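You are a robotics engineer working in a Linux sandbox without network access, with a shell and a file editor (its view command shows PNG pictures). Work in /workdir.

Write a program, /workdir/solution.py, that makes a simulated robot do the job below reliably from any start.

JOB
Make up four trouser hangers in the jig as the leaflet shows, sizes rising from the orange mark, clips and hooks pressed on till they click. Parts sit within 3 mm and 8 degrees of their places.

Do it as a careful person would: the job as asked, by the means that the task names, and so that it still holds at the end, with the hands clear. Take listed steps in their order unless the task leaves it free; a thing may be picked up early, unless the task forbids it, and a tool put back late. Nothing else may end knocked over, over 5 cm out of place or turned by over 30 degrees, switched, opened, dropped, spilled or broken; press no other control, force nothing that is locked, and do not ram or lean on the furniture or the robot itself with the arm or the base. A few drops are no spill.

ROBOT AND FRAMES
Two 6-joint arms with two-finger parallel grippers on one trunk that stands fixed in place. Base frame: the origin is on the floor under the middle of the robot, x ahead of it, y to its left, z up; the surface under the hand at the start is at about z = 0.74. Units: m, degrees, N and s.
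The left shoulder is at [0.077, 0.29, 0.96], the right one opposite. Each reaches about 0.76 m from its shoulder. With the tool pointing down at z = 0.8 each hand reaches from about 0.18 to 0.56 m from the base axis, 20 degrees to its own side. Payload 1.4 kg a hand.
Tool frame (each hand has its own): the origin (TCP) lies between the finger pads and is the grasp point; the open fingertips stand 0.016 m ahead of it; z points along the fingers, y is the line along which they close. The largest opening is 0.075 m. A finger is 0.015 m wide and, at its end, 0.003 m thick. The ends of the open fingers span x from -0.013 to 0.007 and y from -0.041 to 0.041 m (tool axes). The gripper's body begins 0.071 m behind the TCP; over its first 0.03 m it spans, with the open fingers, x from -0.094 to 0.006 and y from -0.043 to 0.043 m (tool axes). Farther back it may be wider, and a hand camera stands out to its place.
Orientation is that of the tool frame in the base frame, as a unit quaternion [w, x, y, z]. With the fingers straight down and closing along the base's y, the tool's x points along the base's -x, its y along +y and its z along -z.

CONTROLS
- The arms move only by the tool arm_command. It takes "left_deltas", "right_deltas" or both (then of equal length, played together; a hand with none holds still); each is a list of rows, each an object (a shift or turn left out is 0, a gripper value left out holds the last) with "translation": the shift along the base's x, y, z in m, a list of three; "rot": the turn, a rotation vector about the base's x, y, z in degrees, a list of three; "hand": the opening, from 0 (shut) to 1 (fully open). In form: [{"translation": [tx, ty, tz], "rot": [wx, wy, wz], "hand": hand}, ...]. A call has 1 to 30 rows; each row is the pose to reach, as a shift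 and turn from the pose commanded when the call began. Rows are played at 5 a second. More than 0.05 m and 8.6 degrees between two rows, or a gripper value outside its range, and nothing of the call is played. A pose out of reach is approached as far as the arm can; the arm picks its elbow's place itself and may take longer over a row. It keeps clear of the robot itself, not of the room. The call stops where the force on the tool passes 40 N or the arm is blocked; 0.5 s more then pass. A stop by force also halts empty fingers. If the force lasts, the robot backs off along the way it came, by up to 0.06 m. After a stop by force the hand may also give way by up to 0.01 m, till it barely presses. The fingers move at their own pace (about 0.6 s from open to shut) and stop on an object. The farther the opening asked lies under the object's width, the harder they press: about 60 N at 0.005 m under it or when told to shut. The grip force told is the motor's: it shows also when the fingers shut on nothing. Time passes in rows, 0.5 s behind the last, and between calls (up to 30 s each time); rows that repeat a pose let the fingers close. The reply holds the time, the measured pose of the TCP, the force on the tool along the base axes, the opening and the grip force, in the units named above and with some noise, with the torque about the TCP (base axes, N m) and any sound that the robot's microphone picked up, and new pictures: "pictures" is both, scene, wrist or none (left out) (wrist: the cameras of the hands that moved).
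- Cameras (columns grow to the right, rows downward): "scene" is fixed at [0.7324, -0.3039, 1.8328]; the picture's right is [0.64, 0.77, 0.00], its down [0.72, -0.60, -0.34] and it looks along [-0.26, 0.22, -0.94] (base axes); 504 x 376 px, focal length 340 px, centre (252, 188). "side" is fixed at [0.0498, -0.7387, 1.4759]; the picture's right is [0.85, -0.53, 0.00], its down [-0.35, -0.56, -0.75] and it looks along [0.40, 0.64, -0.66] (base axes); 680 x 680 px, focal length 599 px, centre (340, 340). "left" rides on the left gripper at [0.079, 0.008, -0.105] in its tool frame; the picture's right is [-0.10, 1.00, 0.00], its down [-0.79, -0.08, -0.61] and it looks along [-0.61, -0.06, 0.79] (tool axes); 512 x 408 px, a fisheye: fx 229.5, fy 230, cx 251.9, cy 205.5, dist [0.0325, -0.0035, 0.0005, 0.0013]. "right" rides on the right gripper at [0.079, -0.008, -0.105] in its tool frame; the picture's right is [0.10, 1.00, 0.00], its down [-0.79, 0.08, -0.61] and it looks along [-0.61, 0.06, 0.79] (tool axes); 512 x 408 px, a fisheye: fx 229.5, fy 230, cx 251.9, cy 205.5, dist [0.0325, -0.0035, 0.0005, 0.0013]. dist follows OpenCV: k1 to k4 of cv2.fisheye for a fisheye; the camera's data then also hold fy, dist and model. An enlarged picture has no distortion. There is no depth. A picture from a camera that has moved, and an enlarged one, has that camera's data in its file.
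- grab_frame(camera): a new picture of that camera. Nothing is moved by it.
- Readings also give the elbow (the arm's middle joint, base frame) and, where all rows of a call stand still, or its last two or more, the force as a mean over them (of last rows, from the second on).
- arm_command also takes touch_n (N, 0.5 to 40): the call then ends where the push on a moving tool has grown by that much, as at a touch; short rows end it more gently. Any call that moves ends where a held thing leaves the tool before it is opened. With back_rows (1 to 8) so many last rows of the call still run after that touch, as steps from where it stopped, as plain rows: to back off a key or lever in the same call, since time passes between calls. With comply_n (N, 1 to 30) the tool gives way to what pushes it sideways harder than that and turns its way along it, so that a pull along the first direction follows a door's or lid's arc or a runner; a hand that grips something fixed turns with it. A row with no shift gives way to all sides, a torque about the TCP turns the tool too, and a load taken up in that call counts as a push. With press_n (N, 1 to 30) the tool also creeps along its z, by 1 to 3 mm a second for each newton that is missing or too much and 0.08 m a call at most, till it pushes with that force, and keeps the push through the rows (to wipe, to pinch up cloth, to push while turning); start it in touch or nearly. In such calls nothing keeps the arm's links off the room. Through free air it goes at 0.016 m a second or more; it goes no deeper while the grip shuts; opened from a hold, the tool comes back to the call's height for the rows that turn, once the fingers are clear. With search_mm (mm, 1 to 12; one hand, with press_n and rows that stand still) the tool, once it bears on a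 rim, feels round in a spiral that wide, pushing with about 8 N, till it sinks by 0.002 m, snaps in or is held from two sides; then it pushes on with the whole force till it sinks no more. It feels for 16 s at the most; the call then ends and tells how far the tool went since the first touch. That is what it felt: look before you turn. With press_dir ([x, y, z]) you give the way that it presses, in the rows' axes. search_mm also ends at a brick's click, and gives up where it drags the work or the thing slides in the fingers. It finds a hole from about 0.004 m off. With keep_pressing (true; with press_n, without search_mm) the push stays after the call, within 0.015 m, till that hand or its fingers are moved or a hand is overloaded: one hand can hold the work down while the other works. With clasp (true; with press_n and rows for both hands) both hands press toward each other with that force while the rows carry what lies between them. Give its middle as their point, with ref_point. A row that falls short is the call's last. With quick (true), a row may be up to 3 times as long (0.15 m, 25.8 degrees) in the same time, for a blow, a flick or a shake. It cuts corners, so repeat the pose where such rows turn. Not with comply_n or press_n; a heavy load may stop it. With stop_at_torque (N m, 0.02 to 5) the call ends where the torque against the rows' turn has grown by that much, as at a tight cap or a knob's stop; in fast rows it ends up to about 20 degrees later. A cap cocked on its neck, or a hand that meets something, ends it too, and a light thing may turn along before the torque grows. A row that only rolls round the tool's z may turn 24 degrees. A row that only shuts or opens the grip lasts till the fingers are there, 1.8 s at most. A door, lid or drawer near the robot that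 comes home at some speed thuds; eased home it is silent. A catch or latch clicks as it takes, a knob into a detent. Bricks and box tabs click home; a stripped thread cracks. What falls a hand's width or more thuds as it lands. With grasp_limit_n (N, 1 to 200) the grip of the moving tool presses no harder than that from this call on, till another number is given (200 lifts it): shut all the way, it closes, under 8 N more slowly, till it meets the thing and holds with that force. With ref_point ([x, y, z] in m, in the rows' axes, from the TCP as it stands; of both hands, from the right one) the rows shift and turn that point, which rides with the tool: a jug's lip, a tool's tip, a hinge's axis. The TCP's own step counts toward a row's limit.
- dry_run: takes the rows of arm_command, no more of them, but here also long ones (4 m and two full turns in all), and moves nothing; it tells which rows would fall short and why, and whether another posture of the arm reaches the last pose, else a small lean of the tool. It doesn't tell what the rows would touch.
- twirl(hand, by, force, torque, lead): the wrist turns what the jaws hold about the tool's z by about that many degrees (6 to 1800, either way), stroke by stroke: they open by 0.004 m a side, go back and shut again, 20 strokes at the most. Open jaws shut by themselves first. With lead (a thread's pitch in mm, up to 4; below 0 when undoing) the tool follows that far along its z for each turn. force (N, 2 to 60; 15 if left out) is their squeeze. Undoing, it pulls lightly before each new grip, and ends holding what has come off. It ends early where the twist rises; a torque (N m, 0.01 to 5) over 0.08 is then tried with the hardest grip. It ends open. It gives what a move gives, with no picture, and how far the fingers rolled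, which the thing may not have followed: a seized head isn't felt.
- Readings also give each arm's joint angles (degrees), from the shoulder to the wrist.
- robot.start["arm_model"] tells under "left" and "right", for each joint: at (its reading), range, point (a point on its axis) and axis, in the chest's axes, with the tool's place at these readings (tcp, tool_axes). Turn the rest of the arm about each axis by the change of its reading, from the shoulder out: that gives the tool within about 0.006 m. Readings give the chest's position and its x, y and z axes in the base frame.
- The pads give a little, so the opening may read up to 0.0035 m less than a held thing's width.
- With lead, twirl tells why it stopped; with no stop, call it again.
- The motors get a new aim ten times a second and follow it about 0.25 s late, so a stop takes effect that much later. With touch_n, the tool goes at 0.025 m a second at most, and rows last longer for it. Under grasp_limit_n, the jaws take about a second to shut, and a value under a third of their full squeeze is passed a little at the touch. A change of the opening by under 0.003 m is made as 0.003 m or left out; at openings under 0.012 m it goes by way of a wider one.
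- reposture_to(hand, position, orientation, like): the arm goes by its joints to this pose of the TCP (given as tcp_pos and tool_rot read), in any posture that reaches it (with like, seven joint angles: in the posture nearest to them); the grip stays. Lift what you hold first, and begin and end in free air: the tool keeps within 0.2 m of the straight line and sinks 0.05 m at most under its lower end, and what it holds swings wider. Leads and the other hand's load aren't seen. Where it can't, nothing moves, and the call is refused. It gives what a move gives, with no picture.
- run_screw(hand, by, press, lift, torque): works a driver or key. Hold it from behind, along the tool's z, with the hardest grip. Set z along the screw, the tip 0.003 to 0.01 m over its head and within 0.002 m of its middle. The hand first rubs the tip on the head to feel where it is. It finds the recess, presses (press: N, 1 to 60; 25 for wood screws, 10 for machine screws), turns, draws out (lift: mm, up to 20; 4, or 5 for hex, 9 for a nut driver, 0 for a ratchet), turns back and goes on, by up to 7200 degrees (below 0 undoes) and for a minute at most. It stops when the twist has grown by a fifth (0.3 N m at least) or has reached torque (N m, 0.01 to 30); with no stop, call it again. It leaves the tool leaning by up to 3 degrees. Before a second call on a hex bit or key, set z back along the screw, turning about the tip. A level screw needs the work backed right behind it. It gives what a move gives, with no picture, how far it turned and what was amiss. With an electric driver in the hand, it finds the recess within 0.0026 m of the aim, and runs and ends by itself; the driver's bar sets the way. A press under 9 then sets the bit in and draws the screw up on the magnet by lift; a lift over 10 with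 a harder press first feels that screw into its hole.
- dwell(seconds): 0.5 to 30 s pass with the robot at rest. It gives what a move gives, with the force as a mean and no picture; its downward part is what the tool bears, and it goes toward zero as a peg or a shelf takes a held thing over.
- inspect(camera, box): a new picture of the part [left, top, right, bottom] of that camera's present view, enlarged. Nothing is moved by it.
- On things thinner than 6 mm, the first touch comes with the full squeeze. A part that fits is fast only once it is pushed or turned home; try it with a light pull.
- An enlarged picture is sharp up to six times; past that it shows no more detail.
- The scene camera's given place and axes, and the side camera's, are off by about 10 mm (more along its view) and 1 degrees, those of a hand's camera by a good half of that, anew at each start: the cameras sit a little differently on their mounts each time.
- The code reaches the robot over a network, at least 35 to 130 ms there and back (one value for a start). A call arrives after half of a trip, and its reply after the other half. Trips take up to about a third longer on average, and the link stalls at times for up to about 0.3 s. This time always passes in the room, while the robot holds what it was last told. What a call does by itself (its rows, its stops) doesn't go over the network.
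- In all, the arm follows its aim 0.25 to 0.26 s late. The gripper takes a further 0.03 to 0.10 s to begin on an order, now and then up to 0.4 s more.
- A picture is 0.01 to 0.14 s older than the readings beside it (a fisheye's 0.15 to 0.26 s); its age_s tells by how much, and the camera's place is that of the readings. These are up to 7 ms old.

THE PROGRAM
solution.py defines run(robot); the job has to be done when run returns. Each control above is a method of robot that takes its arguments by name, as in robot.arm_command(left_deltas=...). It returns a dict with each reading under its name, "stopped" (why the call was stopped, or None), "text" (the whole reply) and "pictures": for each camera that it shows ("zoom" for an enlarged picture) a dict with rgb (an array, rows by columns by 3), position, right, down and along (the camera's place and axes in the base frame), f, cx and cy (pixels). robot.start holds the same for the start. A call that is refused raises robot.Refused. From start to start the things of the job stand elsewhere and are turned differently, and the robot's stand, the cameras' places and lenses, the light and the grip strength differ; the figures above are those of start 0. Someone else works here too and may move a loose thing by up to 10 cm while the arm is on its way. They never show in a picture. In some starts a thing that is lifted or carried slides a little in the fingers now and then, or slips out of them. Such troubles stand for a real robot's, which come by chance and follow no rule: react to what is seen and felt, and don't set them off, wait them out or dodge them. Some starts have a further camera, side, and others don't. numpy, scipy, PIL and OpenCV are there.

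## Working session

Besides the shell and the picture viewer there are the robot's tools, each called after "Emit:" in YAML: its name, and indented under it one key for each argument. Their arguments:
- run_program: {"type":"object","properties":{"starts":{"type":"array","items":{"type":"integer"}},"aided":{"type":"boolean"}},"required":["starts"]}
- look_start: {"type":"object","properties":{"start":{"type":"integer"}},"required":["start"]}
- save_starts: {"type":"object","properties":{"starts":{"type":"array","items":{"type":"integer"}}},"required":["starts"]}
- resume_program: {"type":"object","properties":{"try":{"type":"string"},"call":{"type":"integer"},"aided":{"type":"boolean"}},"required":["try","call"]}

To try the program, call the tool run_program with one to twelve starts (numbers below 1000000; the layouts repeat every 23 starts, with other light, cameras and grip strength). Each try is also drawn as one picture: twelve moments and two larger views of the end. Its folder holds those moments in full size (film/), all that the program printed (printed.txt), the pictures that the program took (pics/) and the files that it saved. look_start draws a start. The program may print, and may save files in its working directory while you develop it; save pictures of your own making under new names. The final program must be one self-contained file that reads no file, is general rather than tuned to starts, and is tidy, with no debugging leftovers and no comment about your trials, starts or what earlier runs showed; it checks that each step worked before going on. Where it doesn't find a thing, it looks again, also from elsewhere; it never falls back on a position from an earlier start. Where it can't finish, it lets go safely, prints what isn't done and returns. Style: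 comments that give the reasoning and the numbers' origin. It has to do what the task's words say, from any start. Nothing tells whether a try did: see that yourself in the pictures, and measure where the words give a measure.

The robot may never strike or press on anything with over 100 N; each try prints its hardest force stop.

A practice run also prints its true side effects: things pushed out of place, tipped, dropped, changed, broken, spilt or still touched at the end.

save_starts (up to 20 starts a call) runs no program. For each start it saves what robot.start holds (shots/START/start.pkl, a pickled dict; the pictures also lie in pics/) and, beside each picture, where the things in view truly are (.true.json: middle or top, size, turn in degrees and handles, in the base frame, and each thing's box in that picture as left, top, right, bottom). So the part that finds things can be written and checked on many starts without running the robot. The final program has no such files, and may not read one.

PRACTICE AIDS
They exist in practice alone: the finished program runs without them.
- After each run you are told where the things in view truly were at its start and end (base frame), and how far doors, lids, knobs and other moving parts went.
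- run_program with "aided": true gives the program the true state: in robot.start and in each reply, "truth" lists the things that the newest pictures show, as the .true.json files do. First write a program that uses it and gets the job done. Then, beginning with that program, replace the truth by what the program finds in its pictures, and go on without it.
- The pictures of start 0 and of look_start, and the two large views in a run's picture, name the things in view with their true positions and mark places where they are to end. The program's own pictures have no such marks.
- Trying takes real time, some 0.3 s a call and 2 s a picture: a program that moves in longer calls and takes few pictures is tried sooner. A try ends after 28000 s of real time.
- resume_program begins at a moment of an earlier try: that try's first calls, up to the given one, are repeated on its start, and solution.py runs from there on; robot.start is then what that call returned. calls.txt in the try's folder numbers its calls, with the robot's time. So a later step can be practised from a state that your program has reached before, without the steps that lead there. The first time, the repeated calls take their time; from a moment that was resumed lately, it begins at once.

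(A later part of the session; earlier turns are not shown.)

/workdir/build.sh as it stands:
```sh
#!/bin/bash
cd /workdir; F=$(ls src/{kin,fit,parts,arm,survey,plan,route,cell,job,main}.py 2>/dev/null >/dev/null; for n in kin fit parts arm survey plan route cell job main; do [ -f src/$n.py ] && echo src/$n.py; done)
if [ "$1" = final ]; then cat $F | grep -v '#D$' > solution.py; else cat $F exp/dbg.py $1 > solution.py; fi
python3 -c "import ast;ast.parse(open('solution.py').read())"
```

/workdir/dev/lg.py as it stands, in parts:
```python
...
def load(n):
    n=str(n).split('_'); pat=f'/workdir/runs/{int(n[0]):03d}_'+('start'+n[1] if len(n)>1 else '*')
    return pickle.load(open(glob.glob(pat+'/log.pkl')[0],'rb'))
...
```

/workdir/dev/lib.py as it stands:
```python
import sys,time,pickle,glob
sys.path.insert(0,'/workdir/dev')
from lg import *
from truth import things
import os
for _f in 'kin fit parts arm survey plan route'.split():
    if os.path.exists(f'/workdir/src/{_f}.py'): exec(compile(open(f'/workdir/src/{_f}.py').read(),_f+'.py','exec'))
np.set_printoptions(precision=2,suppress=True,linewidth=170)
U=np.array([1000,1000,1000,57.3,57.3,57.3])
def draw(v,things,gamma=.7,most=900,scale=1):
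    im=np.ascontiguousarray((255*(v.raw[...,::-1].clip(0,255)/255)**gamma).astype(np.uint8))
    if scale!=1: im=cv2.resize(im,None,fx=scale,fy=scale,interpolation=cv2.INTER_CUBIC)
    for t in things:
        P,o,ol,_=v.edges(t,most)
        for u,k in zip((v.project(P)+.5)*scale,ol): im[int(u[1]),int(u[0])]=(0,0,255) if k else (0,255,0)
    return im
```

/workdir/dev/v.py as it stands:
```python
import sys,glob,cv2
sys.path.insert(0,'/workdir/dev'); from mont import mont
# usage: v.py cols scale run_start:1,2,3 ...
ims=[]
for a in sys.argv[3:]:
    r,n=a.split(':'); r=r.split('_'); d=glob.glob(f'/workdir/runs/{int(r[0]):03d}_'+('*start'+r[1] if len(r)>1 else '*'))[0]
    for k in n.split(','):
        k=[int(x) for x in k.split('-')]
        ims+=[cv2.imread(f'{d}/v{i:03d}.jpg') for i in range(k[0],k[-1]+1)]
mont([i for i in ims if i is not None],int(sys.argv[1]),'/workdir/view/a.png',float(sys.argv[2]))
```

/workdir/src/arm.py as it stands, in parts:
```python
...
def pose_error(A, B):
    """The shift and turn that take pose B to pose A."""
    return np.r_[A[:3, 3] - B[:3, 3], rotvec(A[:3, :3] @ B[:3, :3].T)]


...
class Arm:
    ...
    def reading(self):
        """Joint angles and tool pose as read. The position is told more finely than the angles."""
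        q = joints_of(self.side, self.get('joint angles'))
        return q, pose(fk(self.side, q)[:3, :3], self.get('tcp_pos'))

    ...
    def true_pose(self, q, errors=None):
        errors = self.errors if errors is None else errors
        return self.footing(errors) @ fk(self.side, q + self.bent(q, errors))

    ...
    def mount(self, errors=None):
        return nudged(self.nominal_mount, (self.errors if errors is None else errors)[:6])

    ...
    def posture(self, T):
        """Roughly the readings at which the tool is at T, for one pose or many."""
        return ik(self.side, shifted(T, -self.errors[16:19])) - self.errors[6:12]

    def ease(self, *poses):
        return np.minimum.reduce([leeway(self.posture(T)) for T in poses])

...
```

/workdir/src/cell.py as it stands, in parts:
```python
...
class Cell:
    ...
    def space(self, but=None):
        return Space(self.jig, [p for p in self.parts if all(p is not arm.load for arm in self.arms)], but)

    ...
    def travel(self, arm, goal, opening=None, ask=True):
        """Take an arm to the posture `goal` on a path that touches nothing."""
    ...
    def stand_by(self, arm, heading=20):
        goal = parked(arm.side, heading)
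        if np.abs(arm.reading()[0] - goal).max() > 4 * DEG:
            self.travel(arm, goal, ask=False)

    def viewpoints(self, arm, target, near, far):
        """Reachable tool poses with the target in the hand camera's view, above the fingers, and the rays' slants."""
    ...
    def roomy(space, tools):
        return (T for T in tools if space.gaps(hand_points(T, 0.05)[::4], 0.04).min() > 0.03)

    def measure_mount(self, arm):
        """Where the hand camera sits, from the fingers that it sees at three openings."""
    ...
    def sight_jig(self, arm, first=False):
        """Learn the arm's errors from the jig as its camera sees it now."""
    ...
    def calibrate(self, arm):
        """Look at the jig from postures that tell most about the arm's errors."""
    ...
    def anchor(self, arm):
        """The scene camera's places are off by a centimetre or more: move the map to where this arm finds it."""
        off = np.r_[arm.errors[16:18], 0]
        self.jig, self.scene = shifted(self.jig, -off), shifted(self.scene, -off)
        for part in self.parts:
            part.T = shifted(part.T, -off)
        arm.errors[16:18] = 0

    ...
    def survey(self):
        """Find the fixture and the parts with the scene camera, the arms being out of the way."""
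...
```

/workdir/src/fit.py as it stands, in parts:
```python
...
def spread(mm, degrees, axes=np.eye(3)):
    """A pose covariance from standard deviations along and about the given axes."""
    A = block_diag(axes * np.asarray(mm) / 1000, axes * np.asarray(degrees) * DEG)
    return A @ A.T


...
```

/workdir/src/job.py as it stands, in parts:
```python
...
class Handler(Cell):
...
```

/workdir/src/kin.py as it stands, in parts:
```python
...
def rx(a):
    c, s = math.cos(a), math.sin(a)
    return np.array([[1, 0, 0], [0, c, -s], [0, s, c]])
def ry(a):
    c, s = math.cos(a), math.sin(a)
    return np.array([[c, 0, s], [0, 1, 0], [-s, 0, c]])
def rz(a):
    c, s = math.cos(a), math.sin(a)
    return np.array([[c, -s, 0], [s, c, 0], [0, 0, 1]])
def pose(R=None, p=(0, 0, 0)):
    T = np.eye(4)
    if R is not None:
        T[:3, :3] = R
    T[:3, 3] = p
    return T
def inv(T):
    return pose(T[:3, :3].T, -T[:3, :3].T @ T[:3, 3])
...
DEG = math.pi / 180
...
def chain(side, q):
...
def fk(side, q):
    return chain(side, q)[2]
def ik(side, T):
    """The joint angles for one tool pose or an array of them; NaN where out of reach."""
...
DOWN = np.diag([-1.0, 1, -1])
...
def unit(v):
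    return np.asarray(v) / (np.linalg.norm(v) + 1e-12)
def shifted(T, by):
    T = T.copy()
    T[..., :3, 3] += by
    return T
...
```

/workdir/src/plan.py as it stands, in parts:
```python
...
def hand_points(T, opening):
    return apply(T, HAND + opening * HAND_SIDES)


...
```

```bash
cd /workdir && cat > dev/o.sh <<'E'
#!/bin/bash
# usage: o.sh run_start from_call [to_call]
r=${1%_*}; s=${1#*_}; f=$(ls -d /workdir/runs/$(printf %03d $r)_*start$s)/out.txt
awk -v a=${2:-0} -v b=${3:-99999} '{n=substr($1,2)+0} n>=a&&n<=b' $f | sed -E 's/Traceback.*File "solution.py", line ([0-9]+), in ([a-z_]+)(.*)File "solution.py", line/TB \2:\1 ../; s/[~^]{3,}//g' | cut -c1-${W:-260}
E
chmod +x dev/o.sh; dev/o.sh 15_7 70; echo; dev/o.sh 15_11 28; echo;  dev/o.sh 15_12 53
```

```text
c72 p18 examine clip [1.37, 1.37, 1.33, 1.4] [ 1.1 -0.4 1.2]
c72 p19 route fit 3.4 right hold[ 0. 0. 45.] w22 yaw31 lean-20 tilt-1
c74 p19 pre right 0.89 [-0.1 -0.2 0.1] [ 0.4 -0.1 0.1]
c84 p20 closed 0.0213 0.022 53.5 [-2.6 2.2 -0. 0.7 1.2 -0.6] [-2.3, 1.7, 5.3]
c86 p20 held right 0.88 [-1.8 -0.6 -1.2] [ 0.3 -0.4 -1.1]
c86 p21 step fit 1.3 right hold[ 0. 0. 45.] w22 yaw0 lean72 tilt-1
c89 p21 jig right 0.82 [ 0.8 -0.1 -0.7 -0.4 -0.2 -0. ] 3
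c90 p22 held right 0.85 [ 0.2 -0. 0. ] [-0.2 -0.1 -0. ]
c91 p23 target right 0.54 [-0.3 -1.1 -1.6] [ 0.1 -0.3 -0.1]
c95 p24 clip 36 [ 0.1 -0.2 35.9] [0.2, 0.1, 0.5]
c97 p24 clip 28 [ 3. 0.9 33.5] [-2.9, -1.2, 4.2]
c99 p24 clip 20 [ 3.1 0.5 31.7] [-6.6, -2.6, 10.3]
c101 p24 clip 15 [ 6.6 0.8 29.7] [-10.7, -2.6, 16.7]
c103 p24 clip 11 [10.3 1.5 25.9] [-7.4, -5.6, 19.8]
c104 p24 held right 0.46 [-1.6 0.2 0.7] [-0.2 0.1 -0.3]
c107 p25 watch right 0.08 [0. 0. 0.] [0. 0. 0.]
c107 p26 clip at [11.8 3.3 27.4 2.2 -3.6 -2.1]
c109 p26 examine red marker [1.51, 1.5] [ 0.3 -0.4 1. ]
c109 p27 route fit 0.1 right hold[0. 0. 9.] w22 yaw105 lean20 tilt0
c110 p27 ! ["right hand out of reach, approached as far as the arm can: row 13 (row 13: the arm would meet the robot's body; short by 0.004 m and 4.0 degrees)", 'stops so far: 1', "stopped in row 13 (right hand): the arm was blocked (arm near the robot's body)
c110 p27 short [ 28. 16.2 130. 48.3 6. -11.8] [ -2.1 -13. 156.9 43.8 -17.7 -108.9] [ 8.5 -5.3 150.9 44.5 -13. -90.8] time_s: 179.4 left_tcp_pos: [0.3583, 0.4079, 0.9903] left_tool_rot: [0.042, -0.176, 0.983, 0.006] left_wrist_force: [-0.7, 0.7, 0.3] left_wrist
c110 p27 TB pick:1522 .. 1293, in travel raise Trouble('the arm was stopped on its way') <run_path>.Trouble: the arm was stopped on its way
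c110 p27 END real 320 s cpu 15 s

c29 p1 jig left 0.6 [33.4 19. 0. 0.2 1.4 0.1] 4
c32 p2 jig left 0.54 [-3.3 6.1 -7.8 -0.3 0.3 -0.7] 12
c35 p3 jig left 0.73 [-3.4 0.6 1.2 -0.1 -0.9 -0.2] 6
c37 p4 jig left 0.62 [-0.9 -0.5 -5.3 0. -0.9 0.1] 14
c39 p5 jig left 0.52 [-1.7 -3.8 2.7 0.2 0.4 -0.1] 12
c41 p6 jig left 0.53 [ 0.4 -0.2 -0.1 -0. -0.1 0.2] 1
c44 p7 jig right 0.53 [ 10.1 -14. -6.1 -2. 6.7 -0.6] 7
c47 p8 jig right 0.5 [ 4.1 1.8 -4.4 -0.4 0.6 0.4] 6
c49 p9 jig right 0.69 [ 1.3 1. -2.8 -0.6 0.2 0.1] 5
c51 p10 jig right 0.57 [ 0.6 0.5 0.3 -0.1 -0.2 0. ] 1
c53 p11 jig right 0.47 [ 0.1 0.2 0.8 0. 0. -0.2] 1
c55 p12 jig right 0.46 [-5.4 0.1 -3.4 -0.5 1.8 0.4] 58
c57 p13 jig right 0.57 [-1.4 -0.4 0.3 -0.1 0.1 0.2] 1
c58 p14 [-0.1 -0. 1.1 0.5 -0.2 -0.6 0. -0.3 1.1 0.2 0.5 -0.1 0.8 -0.4 0.7 -1.8 0. 0. 0. 4. -4.1] [100.8 100. 110.4]
c58 p14 [-1. 0.4 0. -0.9 0.4 -0.3 -0.5 0.1 0.6 2.6 -0.5 -0.1 0.4 -0.3 0.7 0.4 0.9 -0.3 -1.3 -1.2 -0.6] [ 91.6 100. 114.9]
c60 p14 examine bar [1.26, 1.27] [-2.3 3.9 0.3]
c60 p15 route fit 0.3 left hold[ 0. 0. 32.] w12 yaw-30 lean29 tilt0
c62 p15 pre left 0.69 [ 0.6 -0.5 -0.3] [-0.1 -1.8 -0.1]
c67 p16 closed 0.0102 0.012 44.9 [-0.2 0.1 0.3 -0.2 -0.1 -0.3] [-0.8, 0.2, -0.1]
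c69 p16 held left 0.7 [0.4 0.5 1. ] [ 0.6 -2.4 -0.3]
c69 p17 step fit 0.1 left hold[ 0. 0. 32.] w12 yaw-29 lean28 tilt-1
c71 p17 jig left 0.7 [ 0.7 -0.6 1.1 -0.1 -0.3 -0.3] 3
c72 p18 held left 0.36 [ 0.4 -0.4 -0.3] [ 0.1 -1. -0.1]
c78 p19 examine clip [0.51, 0.41] [ 3.4 -5.2 4.6]
c78 p20 TB main:1638 .. 1555, in fetch raise Trouble('the part is not where it was') <run_path>.Trouble: the part is not where it was
c78 p20 END real 176 s cpu 14 s

c53 p13 examine bar [0.86, 1.35] [ 4.8 2.2 -3.9]
c53 p14 route fit 0.4 left hold[ 0. 0. 32.] w12 yaw-14 lean29 tilt0
c55 p14 pre left 0.55 [0.4 1.4 0.8] [-0.2 -2. 0.4]
c65 p15 closed 0.0101 0.012 43.3 [ 0. -0.5 0.6 -0.1 0.3 -0.1] [-1.5, 0.2, 0.0]
c67 p15 held left 0.24 [0. 0. 0.] [ 0. -0. -0.]
c67 p16 TB pick:1530 .. 1507, in check_grip raise Trouble('the part is not seen in the fingers') <run_path>.Trouble: the part is not seen in the fingers
c67 p16 END real 152 s cpu 12 s
```

```bash
cd /workdir && python3 dev/v.py 4 1 15_7:19,20,22,24 15_11:4,12,18 15_12:15
```

```text
(no output)
```

View /workdir/view/a.png

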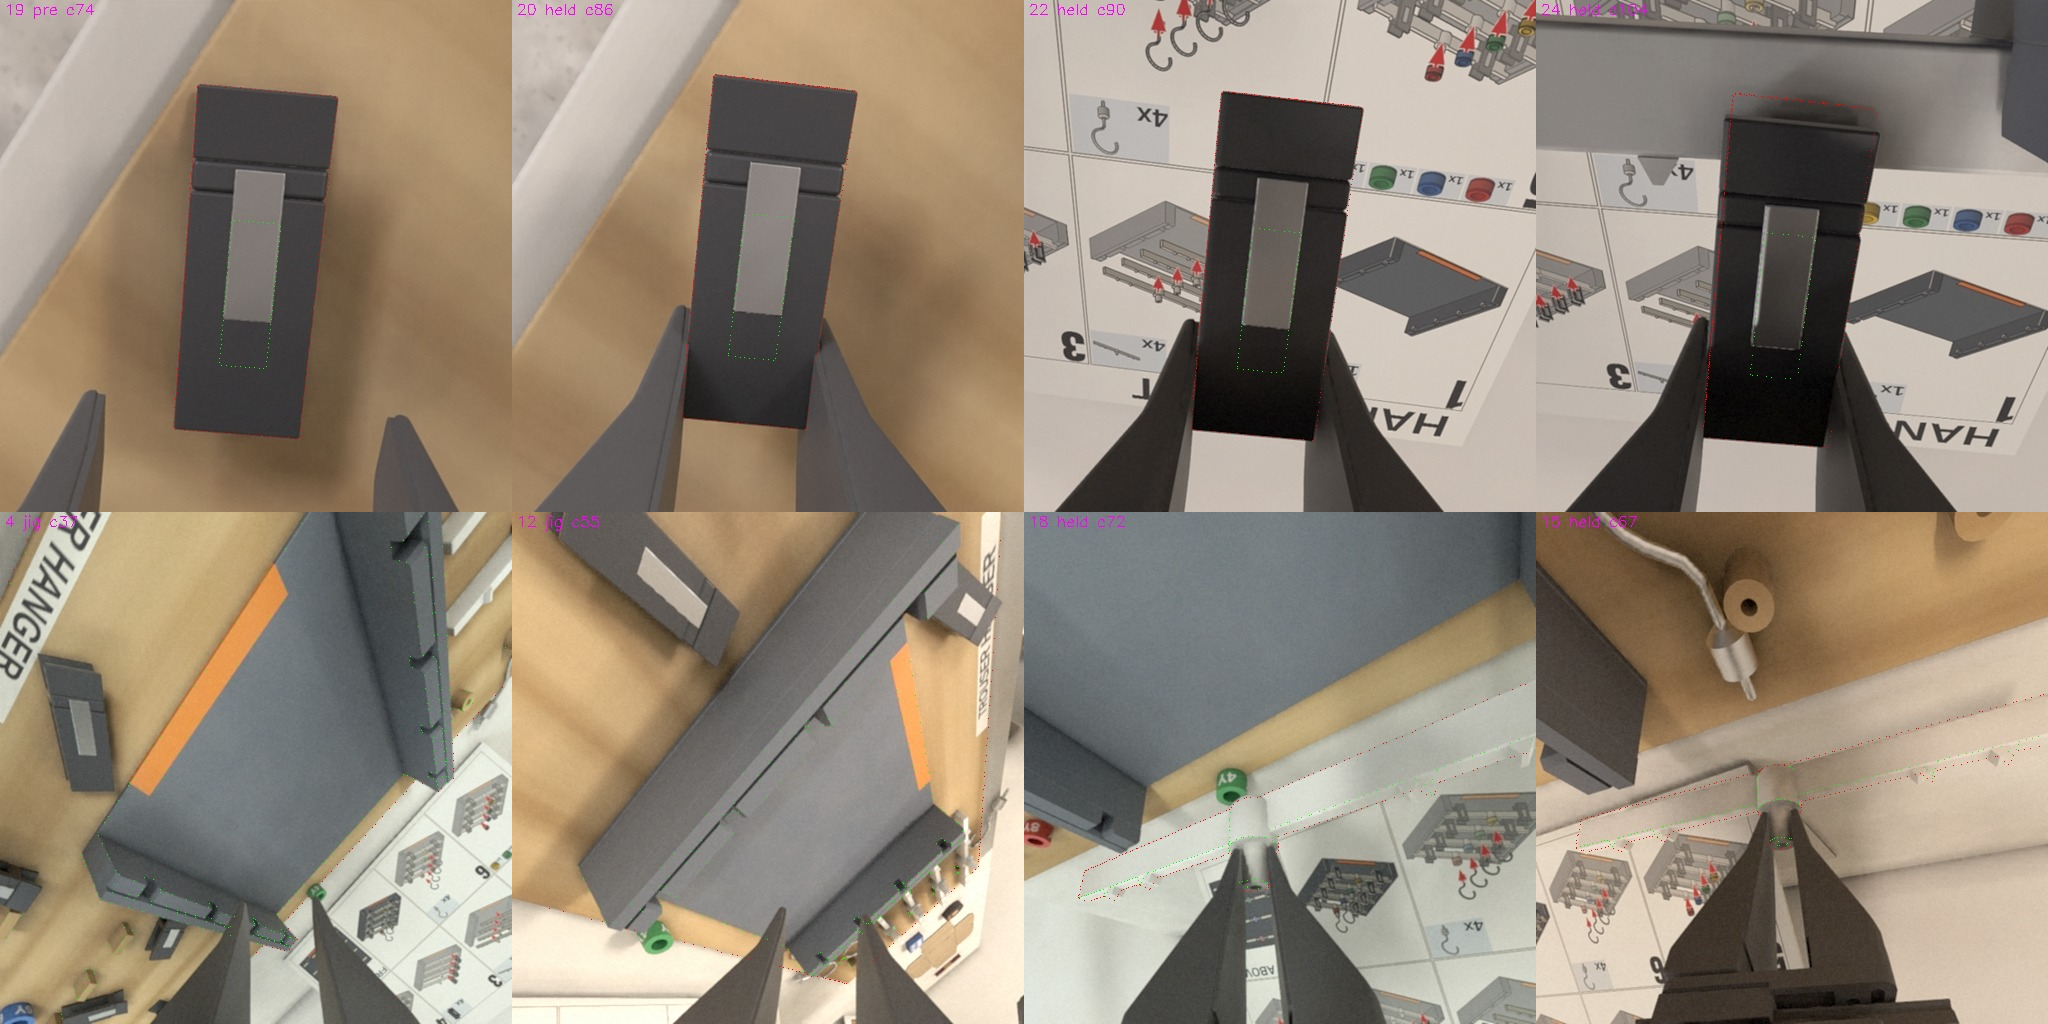

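```bash
cd /workdir && cat > exp/f2.py <<'E'
import re
def main(robot):
    c=Handler(robot)
    for a in c.arms: c.measure_mount(a)
    c.survey(); rng=np.random.default_rng(int(abs(c.jig[0,3])*1e6)); a=c.arms[1]; D=[]
    o=a.reading()[1]
    while len(D)<110:
        R=rz(rng.uniform(-180,180)*DEG)@ry(-rng.uniform(-30,70)*DEG)@rx(rng.uniform(-25,25)*DEG)@DOWN
        T=pose(R,(.36,rng.uniform(-.55,.1),rng.choice([.755,.755,.8,.85,.92]))); Ts=[shifted(T,[-.01*k,0,0]) for k in range(26)]
        Ts=list(itertools.takewhile(lambda T:a.ease(T)>1,Ts))
        if len(Ts)<3 or hand_points(Ts[-1],.03)[:,0].min()>.17 or hand_points(Ts[0],.03)[:,0].min()<.19: continue
        rows=[dict(translation=d[:3].tolist(),rot=(d[3:]/DEG).tolist()) for d in(pose_error(T,o) for T in Ts)]
        try: D.append((Ts,robot.dry_run(right_deltas=rows)['text']))
        except robot.Refused as e: D.append((Ts,str(e)))
    pickle.dump(D,open('dry.pkl','wb'))
    c.calibrate(c.arms[0]); c.anchor(c.arms[0]); c.calibrate(c.arms[1])
    for a in c.arms:
        for k in range(18):
            tools,sl=c.viewpoints(a,c.jig[:3,3],.22,.36); tools=tools[(sl<50*DEG)&(tools[:,0,3]>.28)]
            try: c.travel(a,a.posture(next(c.roomy(c.space(),tools))))
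            except Trouble: continue
            c.sight_jig(a)
        c.stand_by(a)
E
./build.sh exp/f2.py
```

```text
(no output)
```

Emit:
run_program:
  starts: [11,12]

```text
start 11: the program ran to its end; ended at 244 s after 241 calls; force stops 0; side effects: none; picture: runs/016_start11/film.png
truly, at the start (base frame, m): hanger bar middle [0.285, 0.305, 0.768], turned -90.0 degrees; yellow size marker middle [0.437, -0.391, 0.757], turned 5.0 degrees; hanger bar middle [0.337, 0.305, 0.768], turned -90.0 degrees; green size marker middle [0.576, -0.042, 0.757], turned -105.0 degrees; hanger bar middle [0.389, 0.305, 0.768], turned -90.0 degrees; blue size marker middle [0.341, -0.282, 0.757], turned 177.0 degrees; hanger bar middle [0.441, 0.305, 0.768], turned -90.0 degrees; red size marker middle [0.529, -0.217, 0.757], turned -122.0 degrees; trouser clip middle [0.28, -0.045, 0.758], turned -144.0 degrees; trouser clip middle [0.272, -0.149, 0.758], turned 88.0 degrees; swivel hook middle [0.575, 0.269, 0.751], turned -148.0 degrees; trouser clip middle [0.262, -0.289, 0.758], turned -179.0 degrees; trouser clip middle [0.415, -0.161, 0.758], turned -165.0 degrees; swivel hook middle [0.229, 0.288, 0.749], turned 133.0 degrees; trouser clip middle [0.404, -0.273, 0.758], turned 121.0 degrees; trouser clip middle [0.527, -0.382, 0.758], turned 106.0 degrees
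truly, at the end (base frame, m): hanger bar middle [0.285, 0.305, 0.768], turned -90.0 degrees; yellow size marker middle [0.437, -0.391, 0.757], turned 5.0 degrees; hanger bar middle [0.337, 0.305, 0.768], turned -90.0 degrees; green size marker middle [0.576, -0.042, 0.757], turned -105.0 degrees; hanger bar middle [0.389, 0.305, 0.768], turned -90.0 degrees; blue size marker middle [0.341, -0.282, 0.757], turned 177.0 degrees; hanger bar middle [0.441, 0.305, 0.768], turned -90.0 degrees; red size marker middle [0.529, -0.217, 0.757], turned -122.0 degrees; trouser clip middle [0.28, -0.045, 0.758], turned -144.0 degrees; trouser clip middle [0.272, -0.149, 0.758], turned 88.0 degrees; swivel hook middle [0.575, 0.269, 0.751], turned -148.0 degrees; trouser clip middle [0.262, -0.289, 0.758], turned -179.0 degrees; trouser clip middle [0.415, -0.161, 0.758], turned -165.0 degrees; swivel hook middle [0.229, 0.288, 0.749], turned 133.0 degrees; trouser clip middle [0.404, -0.273, 0.758], turned 121.0 degrees; trouser clip middle [0.527, -0.382, 0.758], turned 106.0 degrees

start 12: the program ran to its end; ended at 266 s after 238 calls; force stops 0; side effects: none; picture: runs/016_start12/film.png
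truly, at the start (base frame, m): hanger bar middle [0.335, 0.355, 0.768], turned -90.0 degrees; yellow size marker middle [0.609, -0.341, 0.757], turned -119.0 degrees; hanger bar middle [0.387, 0.355, 0.768], turned -90.0 degrees; green size marker middle [0.361, -0.1, 0.757], turned 106.0 degrees; hanger bar middle [0.439, 0.355, 0.768], turned -90.0 degrees; blue size marker middle [0.566, -0.341, 0.757], turned -169.0 degrees; hanger bar middle [0.64, 0.234, 0.759], turned -90.0 degrees; red size marker middle [0.46, -0.239, 0.757], turned 108.0 degrees; trouser clip middle [0.286, -0.121, 0.756], turned -73.0 degrees; trouser clip middle [0.407, -0.361, 0.758], turned -93.0 degrees; swivel hook middle [0.565, 0.24, 0.755], turned -95.0 degrees; trouser clip middle [0.622, -0.096, 0.758], turned 175.0 degrees; trouser clip middle [0.379, -0.246, 0.758], turned 85.0 degrees; swivel hook middle [0.581, 0.464, 0.755], turned -32.0 degrees; trouser clip middle [0.574, -0.194, 0.758], turned -20.0 degrees; trouser clip middle [0.48, -0.348, 0.758], turned 143.0 degrees
truly, at the end (base frame, m): hanger bar middle [0.335, 0.355, 0.768], turned -90.0 degrees; yellow size marker middle [0.609, -0.341, 0.757], turned -119.0 degrees; hanger bar middle [0.387, 0.355, 0.768], turned -90.0 degrees; green size marker middle [0.361, -0.1, 0.757], turned 106.0 degrees; hanger bar middle [0.439, 0.355, 0.768], turned -90.0 degrees; blue size marker middle [0.566, -0.341, 0.757], turned -169.0 degrees; hanger bar middle [0.64, 0.234, 0.759], turned -90.0 degrees; red size marker middle [0.46, -0.239, 0.757], turned 108.0 degrees; trouser clip middle [0.286, -0.121, 0.756], turned -73.0 degrees; trouser clip middle [0.407, -0.361, 0.758], turned -93.0 degrees; swivel hook middle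 [0.565, 0.24, 0.755], turned -95.0 degrees; trouser clip middle [0.622, -0.096, 0.758], turned 175.0 degrees; trouser clip middle [0.379, -0.246, 0.758], turned 85.0 degrees; swivel hook middle [0.581, 0.464, 0.755], turned -32.0 degrees; trouser clip middle [0.574, -0.194, 0.758], turned -20.0 degrees; trouser clip middle [0.48, -0.348, 0.758], turned 143.0 degrees
```

```bash
cd /workdir && cat > dev/c1.py <<'E'
__name__='x'; exec(open('/workdir/dev/p1.py').read())
from scipy.optimize import least_squares
for f in sorted(glob.glob('/workdir/runs/016*/keep.pkl')):
  K=pickle.load(open(f,'rb'))
  for a in A:
    D=[k for k in K if k['side']==a.side and k['q']>.4]; J=D[-1]['jig']; a.nominal_mount=D[0]['nominal']; m0=D[0]['errors'][:6]
    for name,ex in(('base',[]),('gear',[0]),('tilt',[1]),('len',[2]),('sin',[3]),('gear+tilt',[0,1]),('free mount',[4])):
        sig=np.r_[a.DOUBT,[.02 if 0 in ex else 1e-6]*6,[.004 if 2 in ex else 1e-6]*4,[.015 if 3 in ex else 1e-6]*12]; sig[:3]=.0006; sig[3:6]=.003
        if 4 in ex: sig[:3]=.005; sig[3:6]=.01
        if 1 in ex: sig[19:21]=.02
        def raw(x):
            x=x*sig; e=x[:21].copy(); e[:6]+=m0; out=[]
            for k in D:
                q,T=k['read']; qq=q+x[21:27]*(q-np.array([0,.5,1.6,.7,0,0]))+x[31:37]*np.sin(2*q)+x[37:43]*np.cos(2*q); t=a.true_pose(qq,e); t[:3,3]+=T[:3,3]-fk(a.side,q)[:3,3]
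                P=chain(a.side,q)[0]; t[:3,3]+=sum(x[27+i]*unit(P[i+1]-P[i]) for i in range(4))
                out.append(pose_error(J@k['seen'],t@a.mount(e)))
            return np.array(out)
        W=[np.linalg.inv(np.linalg.cholesky(k['cov']+spread(.3,.08))) for k in D]
        r=least_squares(lambda x:np.r_[np.concatenate([w@v for w,v in zip(W,raw(x))]),x],np.zeros(len(sig)),loss='soft_l1',f_scale=2,max_nfev=8)
        x=r.x*sig
        print(f[-11:-9],a.side,len(D),name,round(r.cost),(raw(r.x)*U).std(0),'tilt',x[19:21]/DEG,x[21:27]*100 if 0 in ex else x[27:31]*1000 if 2 in ex else x[:6]*U if 4 in ex else x[12:16]/DEG if not ex else '')
E
python3 dev/c1.py; python3 - <<'E'
import pickle
D=pickle.load(open('/workdir/runs/016_start11/dry.pkl','rb'))
for Ts,t in D[:5]: print(len(Ts),t[:330])
E
grep -h -A1 '!' runs/016*/out.txt | cut -c1-330 | head
```

```text
11 left 24 base 346 [0.76 1.49 2.09 0.23 0.27 0.18] tilt [ 0.03 -0.03] [ 0.01  0.02  0.01 -0.05]
11 left 24 gear 268 [0.91 1.12 1.93 0.21 0.24 0.19] tilt [ 0.04 -0.02] [-0.38  0.76  0.28 -0.27  0.95  0.06]
11 left 24 tilt 135 [0.57 0.81 0.4  0.19 0.21 0.12] tilt [ 0.73 -0.99] 
11 left 24 len 249 [0.92 1.   1.9  0.18 0.25 0.17] tilt [ 0.08 -0.07] [-2.6  -0.19 -0.19 -1.1 ]
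11 left 24 sin 211 [0.93 1.05 1.81 0.2  0.21 0.19] tilt [ 0.1  -0.06] 
11 left 24 gear+tilt 92 [0.62 0.67 0.36 0.18 0.15 0.16] tilt [ 1.   -0.58] [-0.09  0.5   0.47  0.17  1.44 -0.01]
11 left 24 free mount 258 [0.99 1.35 1.95 0.17 0.25 0.17] tilt [ 0.03 -0.04] [-1.02 -0.95  1.65 -0.09 -0.22  0.03]
11 right 24 base 229 [1.13 0.55 1.01 0.19 0.34 0.11] tilt [-0.02  0.  ] [0.02 0.06 0.01 0.  ]
11 right 24 gear 281 [1.13 0.52 1.11 0.19 0.33 0.16] tilt [-0.01  0.01] [-0.49 -0.32 -0.16  0.32  0.15  0.02]
11 right 24 tilt 217 [1.14 0.55 0.89 0.18 0.33 0.12] tilt [-0.38  0.17] 
11 right 24 len 249 [1.32 0.56 0.99 0.2  0.35 0.11] tilt [-0.01  0.01] [ 0.04  0.02  0.06 -0.33]
11 right 24 sin 299 [1.21 0.52 1.23 0.22 0.39 0.13] tilt [-0.01  0.  ] 
11 right 24 gear+tilt 194 [0.94 0.54 0.97 0.18 0.3  0.15] tilt [-0.44  0.13] [-0.43 -0.24 -0.2   0.47  0.04 -0.03]
11 right 24 free mount 248 [1.71 0.84 1.05 0.22 0.36 0.12] tilt [-0.01  0.01] [-1.18 -0.07  0.1  -0.05  0.04  0.  ]
12 left 24 base 236 [1.27 0.81 1.29 0.26 0.2  0.17] tilt [ 0.02 -0.  ] [ 0.01  0.04  0.01 -0.01]
12 left 24 gear 224 [1.07 0.88 1.33 0.25 0.23 0.16] tilt [0.02 0.  ] [ 0.21 -0.3  -0.13  0.31  0.35  0.02]
12 left 24 tilt 83 [0.7  0.58 0.52 0.09 0.09 0.12] tilt [ 0.45 -0.32] 
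12 left 24 len 213 [0.76 0.62 1.1  0.21 0.16 0.17] tilt [ 0.03 -0.01] [-0.64 -1.65  0.63  0.68]
12 left 24 sin 172 [0.87 0.65 1.09 0.16 0.19 0.17] tilt [ 0.04 -0.01] 
12 left 24 gear+tilt 82 [0.67 0.54 0.55 0.08 0.08 0.13] tilt [0.63 0.11] [-0.17  0.26  0.1   0.33  0.7   0.01]
12 left 24 free mount 179 [1.57 0.86 1.17 0.25 0.21 0.16] tilt [0.01 0.  ] [-0.67 -1.06  1.06  0.02 -0.16 -0.04]
12 right 24 base 175 [0.78 0.69 0.75 0.15 0.22 0.2 ] tilt [-0.02 -0.01] [0.02 0.01 0.   0.  ]
12 right 24 gear 117 [0.62 0.64 0.68 0.11 0.11 0.19] tilt [-0.06 -0.04] [-0.02  0.27  0.09  0.08 -0.29 -0.01]
12 right 24 tilt 116 [0.61 0.68 0.36 0.14 0.15 0.18] tilt [-0.56 -0.17] 
12 right 24 len 188 [0.81 0.74 0.76 0.16 0.23 0.2 ] tilt [-0.02 -0.  ] [-0.21 -0.06 -0.15  0.22]
12 right 24 sin 169 [0.87 0.71 0.75 0.16 0.21 0.16] tilt [-0.01 -0.01] 
12 right 24 gear+tilt 148 [0.82 0.8  0.39 0.16 0.2  0.18] tilt [-0.45 -0.18] [ 0.07  0.18 -0.11  0.03 -0.05 -0.07]
12 right 24 free mount 148 [0.94 0.68 0.73 0.1  0.17 0.2 ] tilt [-0.02 -0.01] [-0.65 -0.03  0.11 -0.03 -0.17 -0.03]
26 right hand would fall short: row 12, 13, 14, 15, 16, 17, 18, 19, 20, 21, 22, 23, 24, 25, 26 (row 12: the arm would meet the robot's body; short by 0.01 m and 0.0 degrees; no clear posture reaches the last pose from here)
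16 right hand would fall short: row 16 (row 16: the arm would meet the robot's body; short by 0.012 m and 0.0 degrees; no clear posture reaches the last pose from here; it does with the tool turned by [-2.0, 14.0, 3.0] degrees about the base axes)
26 every row is in reach
26 right hand would fall short: row 24, 25, 26 (row 24: the arm would meet the robot's body; short by 0.01 m and 0.0 degrees; no clear posture reaches the last pose from here; it does with the tool turned by [17.0, 22.0, -12.0] degrees about the base axes)
26 right hand would fall short: row 16, 17, 18, 19, 20, 21, 22, 23, 24, 25, 26 (row 16: the arm would meet the robot's body; short by 0.004 m and 0.0 degrees; no clear posture reaches the last pose from here)
```

```bash
cd /workdir && python3 - <<'E'
s=open('dev/c1.py').read()
a=s.index("        r=least_squares")
s=s[:a]+'''        x=np.zeros(len(sig)); act=np.nonzero(sig>2e-6)[0]; Wb=block_diag(*W); w=np.ones(6*len(D))
        for it in range(5):
            r0=Wb@raw(x).ravel(); Jm=np.array([Wb@raw(x+.01*np.eye(len(x))[i]).ravel()-r0 for i in act]).T/.01
            if it>1: w=np.repeat(1/(1+(r0.reshape(-1,6)**2).sum(1)/15),6)
            x[act]-=np.linalg.solve(Jm.T@(Jm*w[:,None])+np.eye(len(act)),Jm.T@(w*r0)+x[act])
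        R=raw(x)*U; x=x*sig
        print(f[-11:-9],a.side[0],name,round(np.median((r0.reshape(-1,6)**2).sum(1)),1),1.48*np.median(np.abs(R),0),'tilt',x[19:21]/DEG,x[21:27]*100 if 0 in ex else x[27:31]*1000 if 2 in ex else x[:6]*U if 4 in ex else np.r_[x[12:16]/DEG,x[18]*1000])
'''
s=s.replace("(('base',[]),('gear',[0]),('tilt',[1]),('len',[2]),('sin',[3]),('gear+tilt',[0,1]),('free mount',[4]))","(('base',[]),('tilt',[1]),('gear+t',[0,1]),('len+t',[1,2]),('mount+t',[1,4]))")
open('dev/c1.py','w').write(s)
E
python3 dev/c1.py
cat > dev/c2.py <<'E'
__name__='x'; exec(open('/workdir/dev/p1.py').read())
import re
from scipy.optimize import differential_evolution
ok=[];bad=[]
for f in sorted(glob.glob('/workdir/runs/016*/dry.pkl')):
  for Ts,t in pickle.load(open(f,'rb')):
    m=re.search(r"\(row (\d+): the arm would meet the robot's body; short by ([\d.]+)",t)
    if m and int(m[1])>1: k=int(m[1])-1; bad.append(Ts[k]); ok+=Ts[max(0,k-3):k]
    elif 'every row' in t: ok+=Ts[-6:]
print(len(ok),len(bad))
for T in sorted(bad,key=lambda T:(T[2,3],T[1,3]))[::5]:
    H=hand_points(T,.03); q=ik('right',T); P=chain('right',q)[0]; hi=H[(H[:,2]>.86)&(H[:,2]<.93)]
    print((T[:3,3]*1000).round(),'min',(H[H[:,0].argmin()]*1000).round(),'band',round(hi[:,0].min()*1000) if len(hi) else '-','wrist',(P[4]*1000).round())
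pickle.dump((ok,bad),open('/tmp/body.pkl','wb'))
E
python3 dev/c2.py
```

```text
11 l base 5.0 [0.42 0.53 0.36 0.08 0.15 0.1 ] tilt [ 0.69 -0.85] [ 0.05 -0.02  0.27 -0.46 -1.03]
11 l tilt 3.9 [0.41 0.57 0.21 0.08 0.08 0.13] tilt [ 0.61 -1.29] [ 0.05  0.01  0.26 -0.11 -1.44]
11 l gear+t 3.2 [0.4  0.64 0.17 0.06 0.07 0.09] tilt [ 0.62 -1.24] [-0.19  0.62  0.27  0.15  0.22  0.01]
11 l len+t 3.4 [0.37 0.57 0.2  0.07 0.07 0.12] tilt [ 0.61 -1.25] [-2.94  0.59  0.98  0.42]
11 l mount+t 3.4 [0.44 0.54 0.23 0.07 0.09 0.13] tilt [ 0.58 -1.33] [-0.96  0.14  1.63 -0.02 -0.35 -0.03]
11 r base 5.1 [0.52 0.66 0.42 0.09 0.06 0.1 ] tilt [-0.35 -0.11] [ 0.03 -0.02  0.03  0.3  -3.76]
11 r tilt 5.4 [0.45 0.65 0.39 0.06 0.07 0.11] tilt [-0.57  0.04] [ 0.03 -0.01  0.01  0.1  -3.67]
11 r gear+t 4.5 [0.43 0.63 0.43 0.06 0.07 0.12] tilt [-0.47 -0.05] [-0.06  0.6  -0.35 -0.02 -0.34 -0.04]
11 r len+t 4.9 [0.34 0.63 0.42 0.07 0.08 0.11] tilt [-0.56  0.04] [-0.06 -0.95 -0.7  -0.94]
11 r mount+t 5.3 [0.43 0.65 0.42 0.06 0.08 0.1 ] tilt [-0.57  0.04] [ 0.13 -0.29  0.53 -0.08 -0.31  0.01]
12 l base 4.9 [0.61 0.33 0.41 0.08 0.08 0.11] tilt [ 0.42 -0.25] [ 0.02 -0.11  0.12 -0.13 -4.8 ]
12 l tilt 4.4 [0.52 0.45 0.39 0.09 0.06 0.11] tilt [ 0.47 -0.34] [ 0.02 -0.11  0.11 -0.09 -4.89]
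12 l gear+t 4.4 [0.5  0.48 0.41 0.08 0.07 0.12] tilt [ 0.49 -0.31] [-0.2   0.81  0.08  0.24  0.24 -0.01]
12 l len+t 4.8 [0.48 0.34 0.36 0.09 0.06 0.11] tilt [ 0.46 -0.31] [-3.26 -0.42  1.28  1.08]
12 l mount+t 4.6 [0.58 0.37 0.38 0.07 0.05 0.1 ] tilt [ 0.45 -0.34] [-0.18 -0.44  2.57  0.07 -0.35 -0.08]
12 r base 6.6 [0.46 0.64 0.43 0.04 0.07 0.19] tilt [-0.36 -0.21] [ 0.03  0.03  0.1   0.29 -1.68]
12 r tilt 5.8 [0.47 0.56 0.3  0.04 0.06 0.16] tilt [-0.53 -0.16] [ 0.03  0.04  0.07  0.2  -1.71]
12 r gear+t 5.7 [0.5  0.55 0.3  0.04 0.05 0.18] tilt [-0.44 -0.29] [-0.12  0.01 -0.02  0.22 -0.25 -0.05]
12 r len+t 5.6 [0.52 0.56 0.32 0.05 0.07 0.16] tilt [-0.54 -0.14] [-0.78  0.19 -0.16 -0.06]
12 r mount+t 5.8 [0.49 0.55 0.32 0.04 0.07 0.17] tilt [-0.53 -0.17] [ 0.08 -0.03  0.27 -0.03 -0.29 -0.04]
684 150
[ 270. -523.  755.] min [ 154. -436.  828.] band 163 wrist [ 202. -525.  913.]
[ 160. -459.  755.] min [ 138. -460.  747.] band 139 wrist [ 223. -480.  914.]
[ 220. -402.  755.] min [  86. -493.  763.] band 113 wrist [ 153. -471.  898.]
[ 190. -370.  755.] min [ 154. -350.  912.] band 154 wrist [ 227. -480.  882.]
[ 260. -333.  755.] min [ 158. -211.  785.] band 208 wrist [ 243. -251.  905.]
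[ 260. -280.  755.] min [ 146. -286.  870.] band 146 wrist [ 288. -297.  924.]
[ 290. -234.  755.] min [ 148. -226.  832.] band 168 wrist [ 265. -177.  915.]
[ 160. -158.  755.] min [ 138. -105.  907.] band 138 wrist [ 275. -166.  883.]
[ 300. -127.  755.] min [153. -45. 861.] band 153 wrist [194. -45. 863.]
[180. -80. 755.] min [ 116. -120.  898.] band 116 wrist [229. -19. 908.]
[240. -65. 755.] min [148. -36. 853.] band 163 wrist [ 193. -100.  917.]
[180.  28. 755.] min [158.  27. 746.] band 172 wrist [237.   4. 915.]
[ 190. -467.  800.] min [ 142. -526.  943.] band 146 wrist [ 218. -395.  954.]
[ 220. -402.  800.] min [ 143. -466.  893.] band 143 wrist [ 178. -406.  967.]
[ 200. -368.  800.] min [  99. -428.  911.] band 99 wrist [ 194. -324.  966.]
[ 200. -303.  800.] min [ 155. -314.  888.] band 155 wrist [ 205. -365.  960.]
[ 190. -270.  800.] min [ 154. -311.  863.] band 154 wrist [ 209. -314.  965.]
[ 190. -217.  800.] min [ 119. -109.  897.] band 119 wrist [ 205. -210.  971.]
[ 200. -144.  800.] min [ 139. -255.  900.] band 139 wrist [ 207. -140.  972.]
[ 190. -108.  800.] min [ 140. -147.  908.] band 140 wrist [ 207. -242.  907.]
[200.  19. 800.] min [145. -95. 901.] band 145 wrist [194.  30. 972.]
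[ 180. -421.  850.] min [  97. -455.  927.] band 97 wrist [ 183. -428. 1022.]
[ 170. -376.  850.] min [  86. -401.  986.] band 163 wrist [ 235. -424. 1002.]
[ 170. -327.  850.] min [ 105. -378.  989.] band 164 wrist [ 257. -384.  987.]
[ 180. -284.  850.] min [ 138. -378.  920.] band 138 wrist [ 191. -335. 1014.]
[ 180. -199.  850.] min [ 112. -175.  995.] band 131 wrist [ 185. -308.  983.]
[ 180. -107.  850.] min [ 123. -140.  925.] band 123 wrist [ 158. -128. 1019.]
[180. -17. 850.] min [ 88.  66. 954.] band 148 wrist [ 213.    8. 1017.]
[180.  87. 850.] min [132.  26. 914.] band 132 wrist [ 178.    4. 1001.]
[ 140. -336.  920.] min [  87. -442.  961.] band 111 wrist [ 145. -434. 1061.]
```

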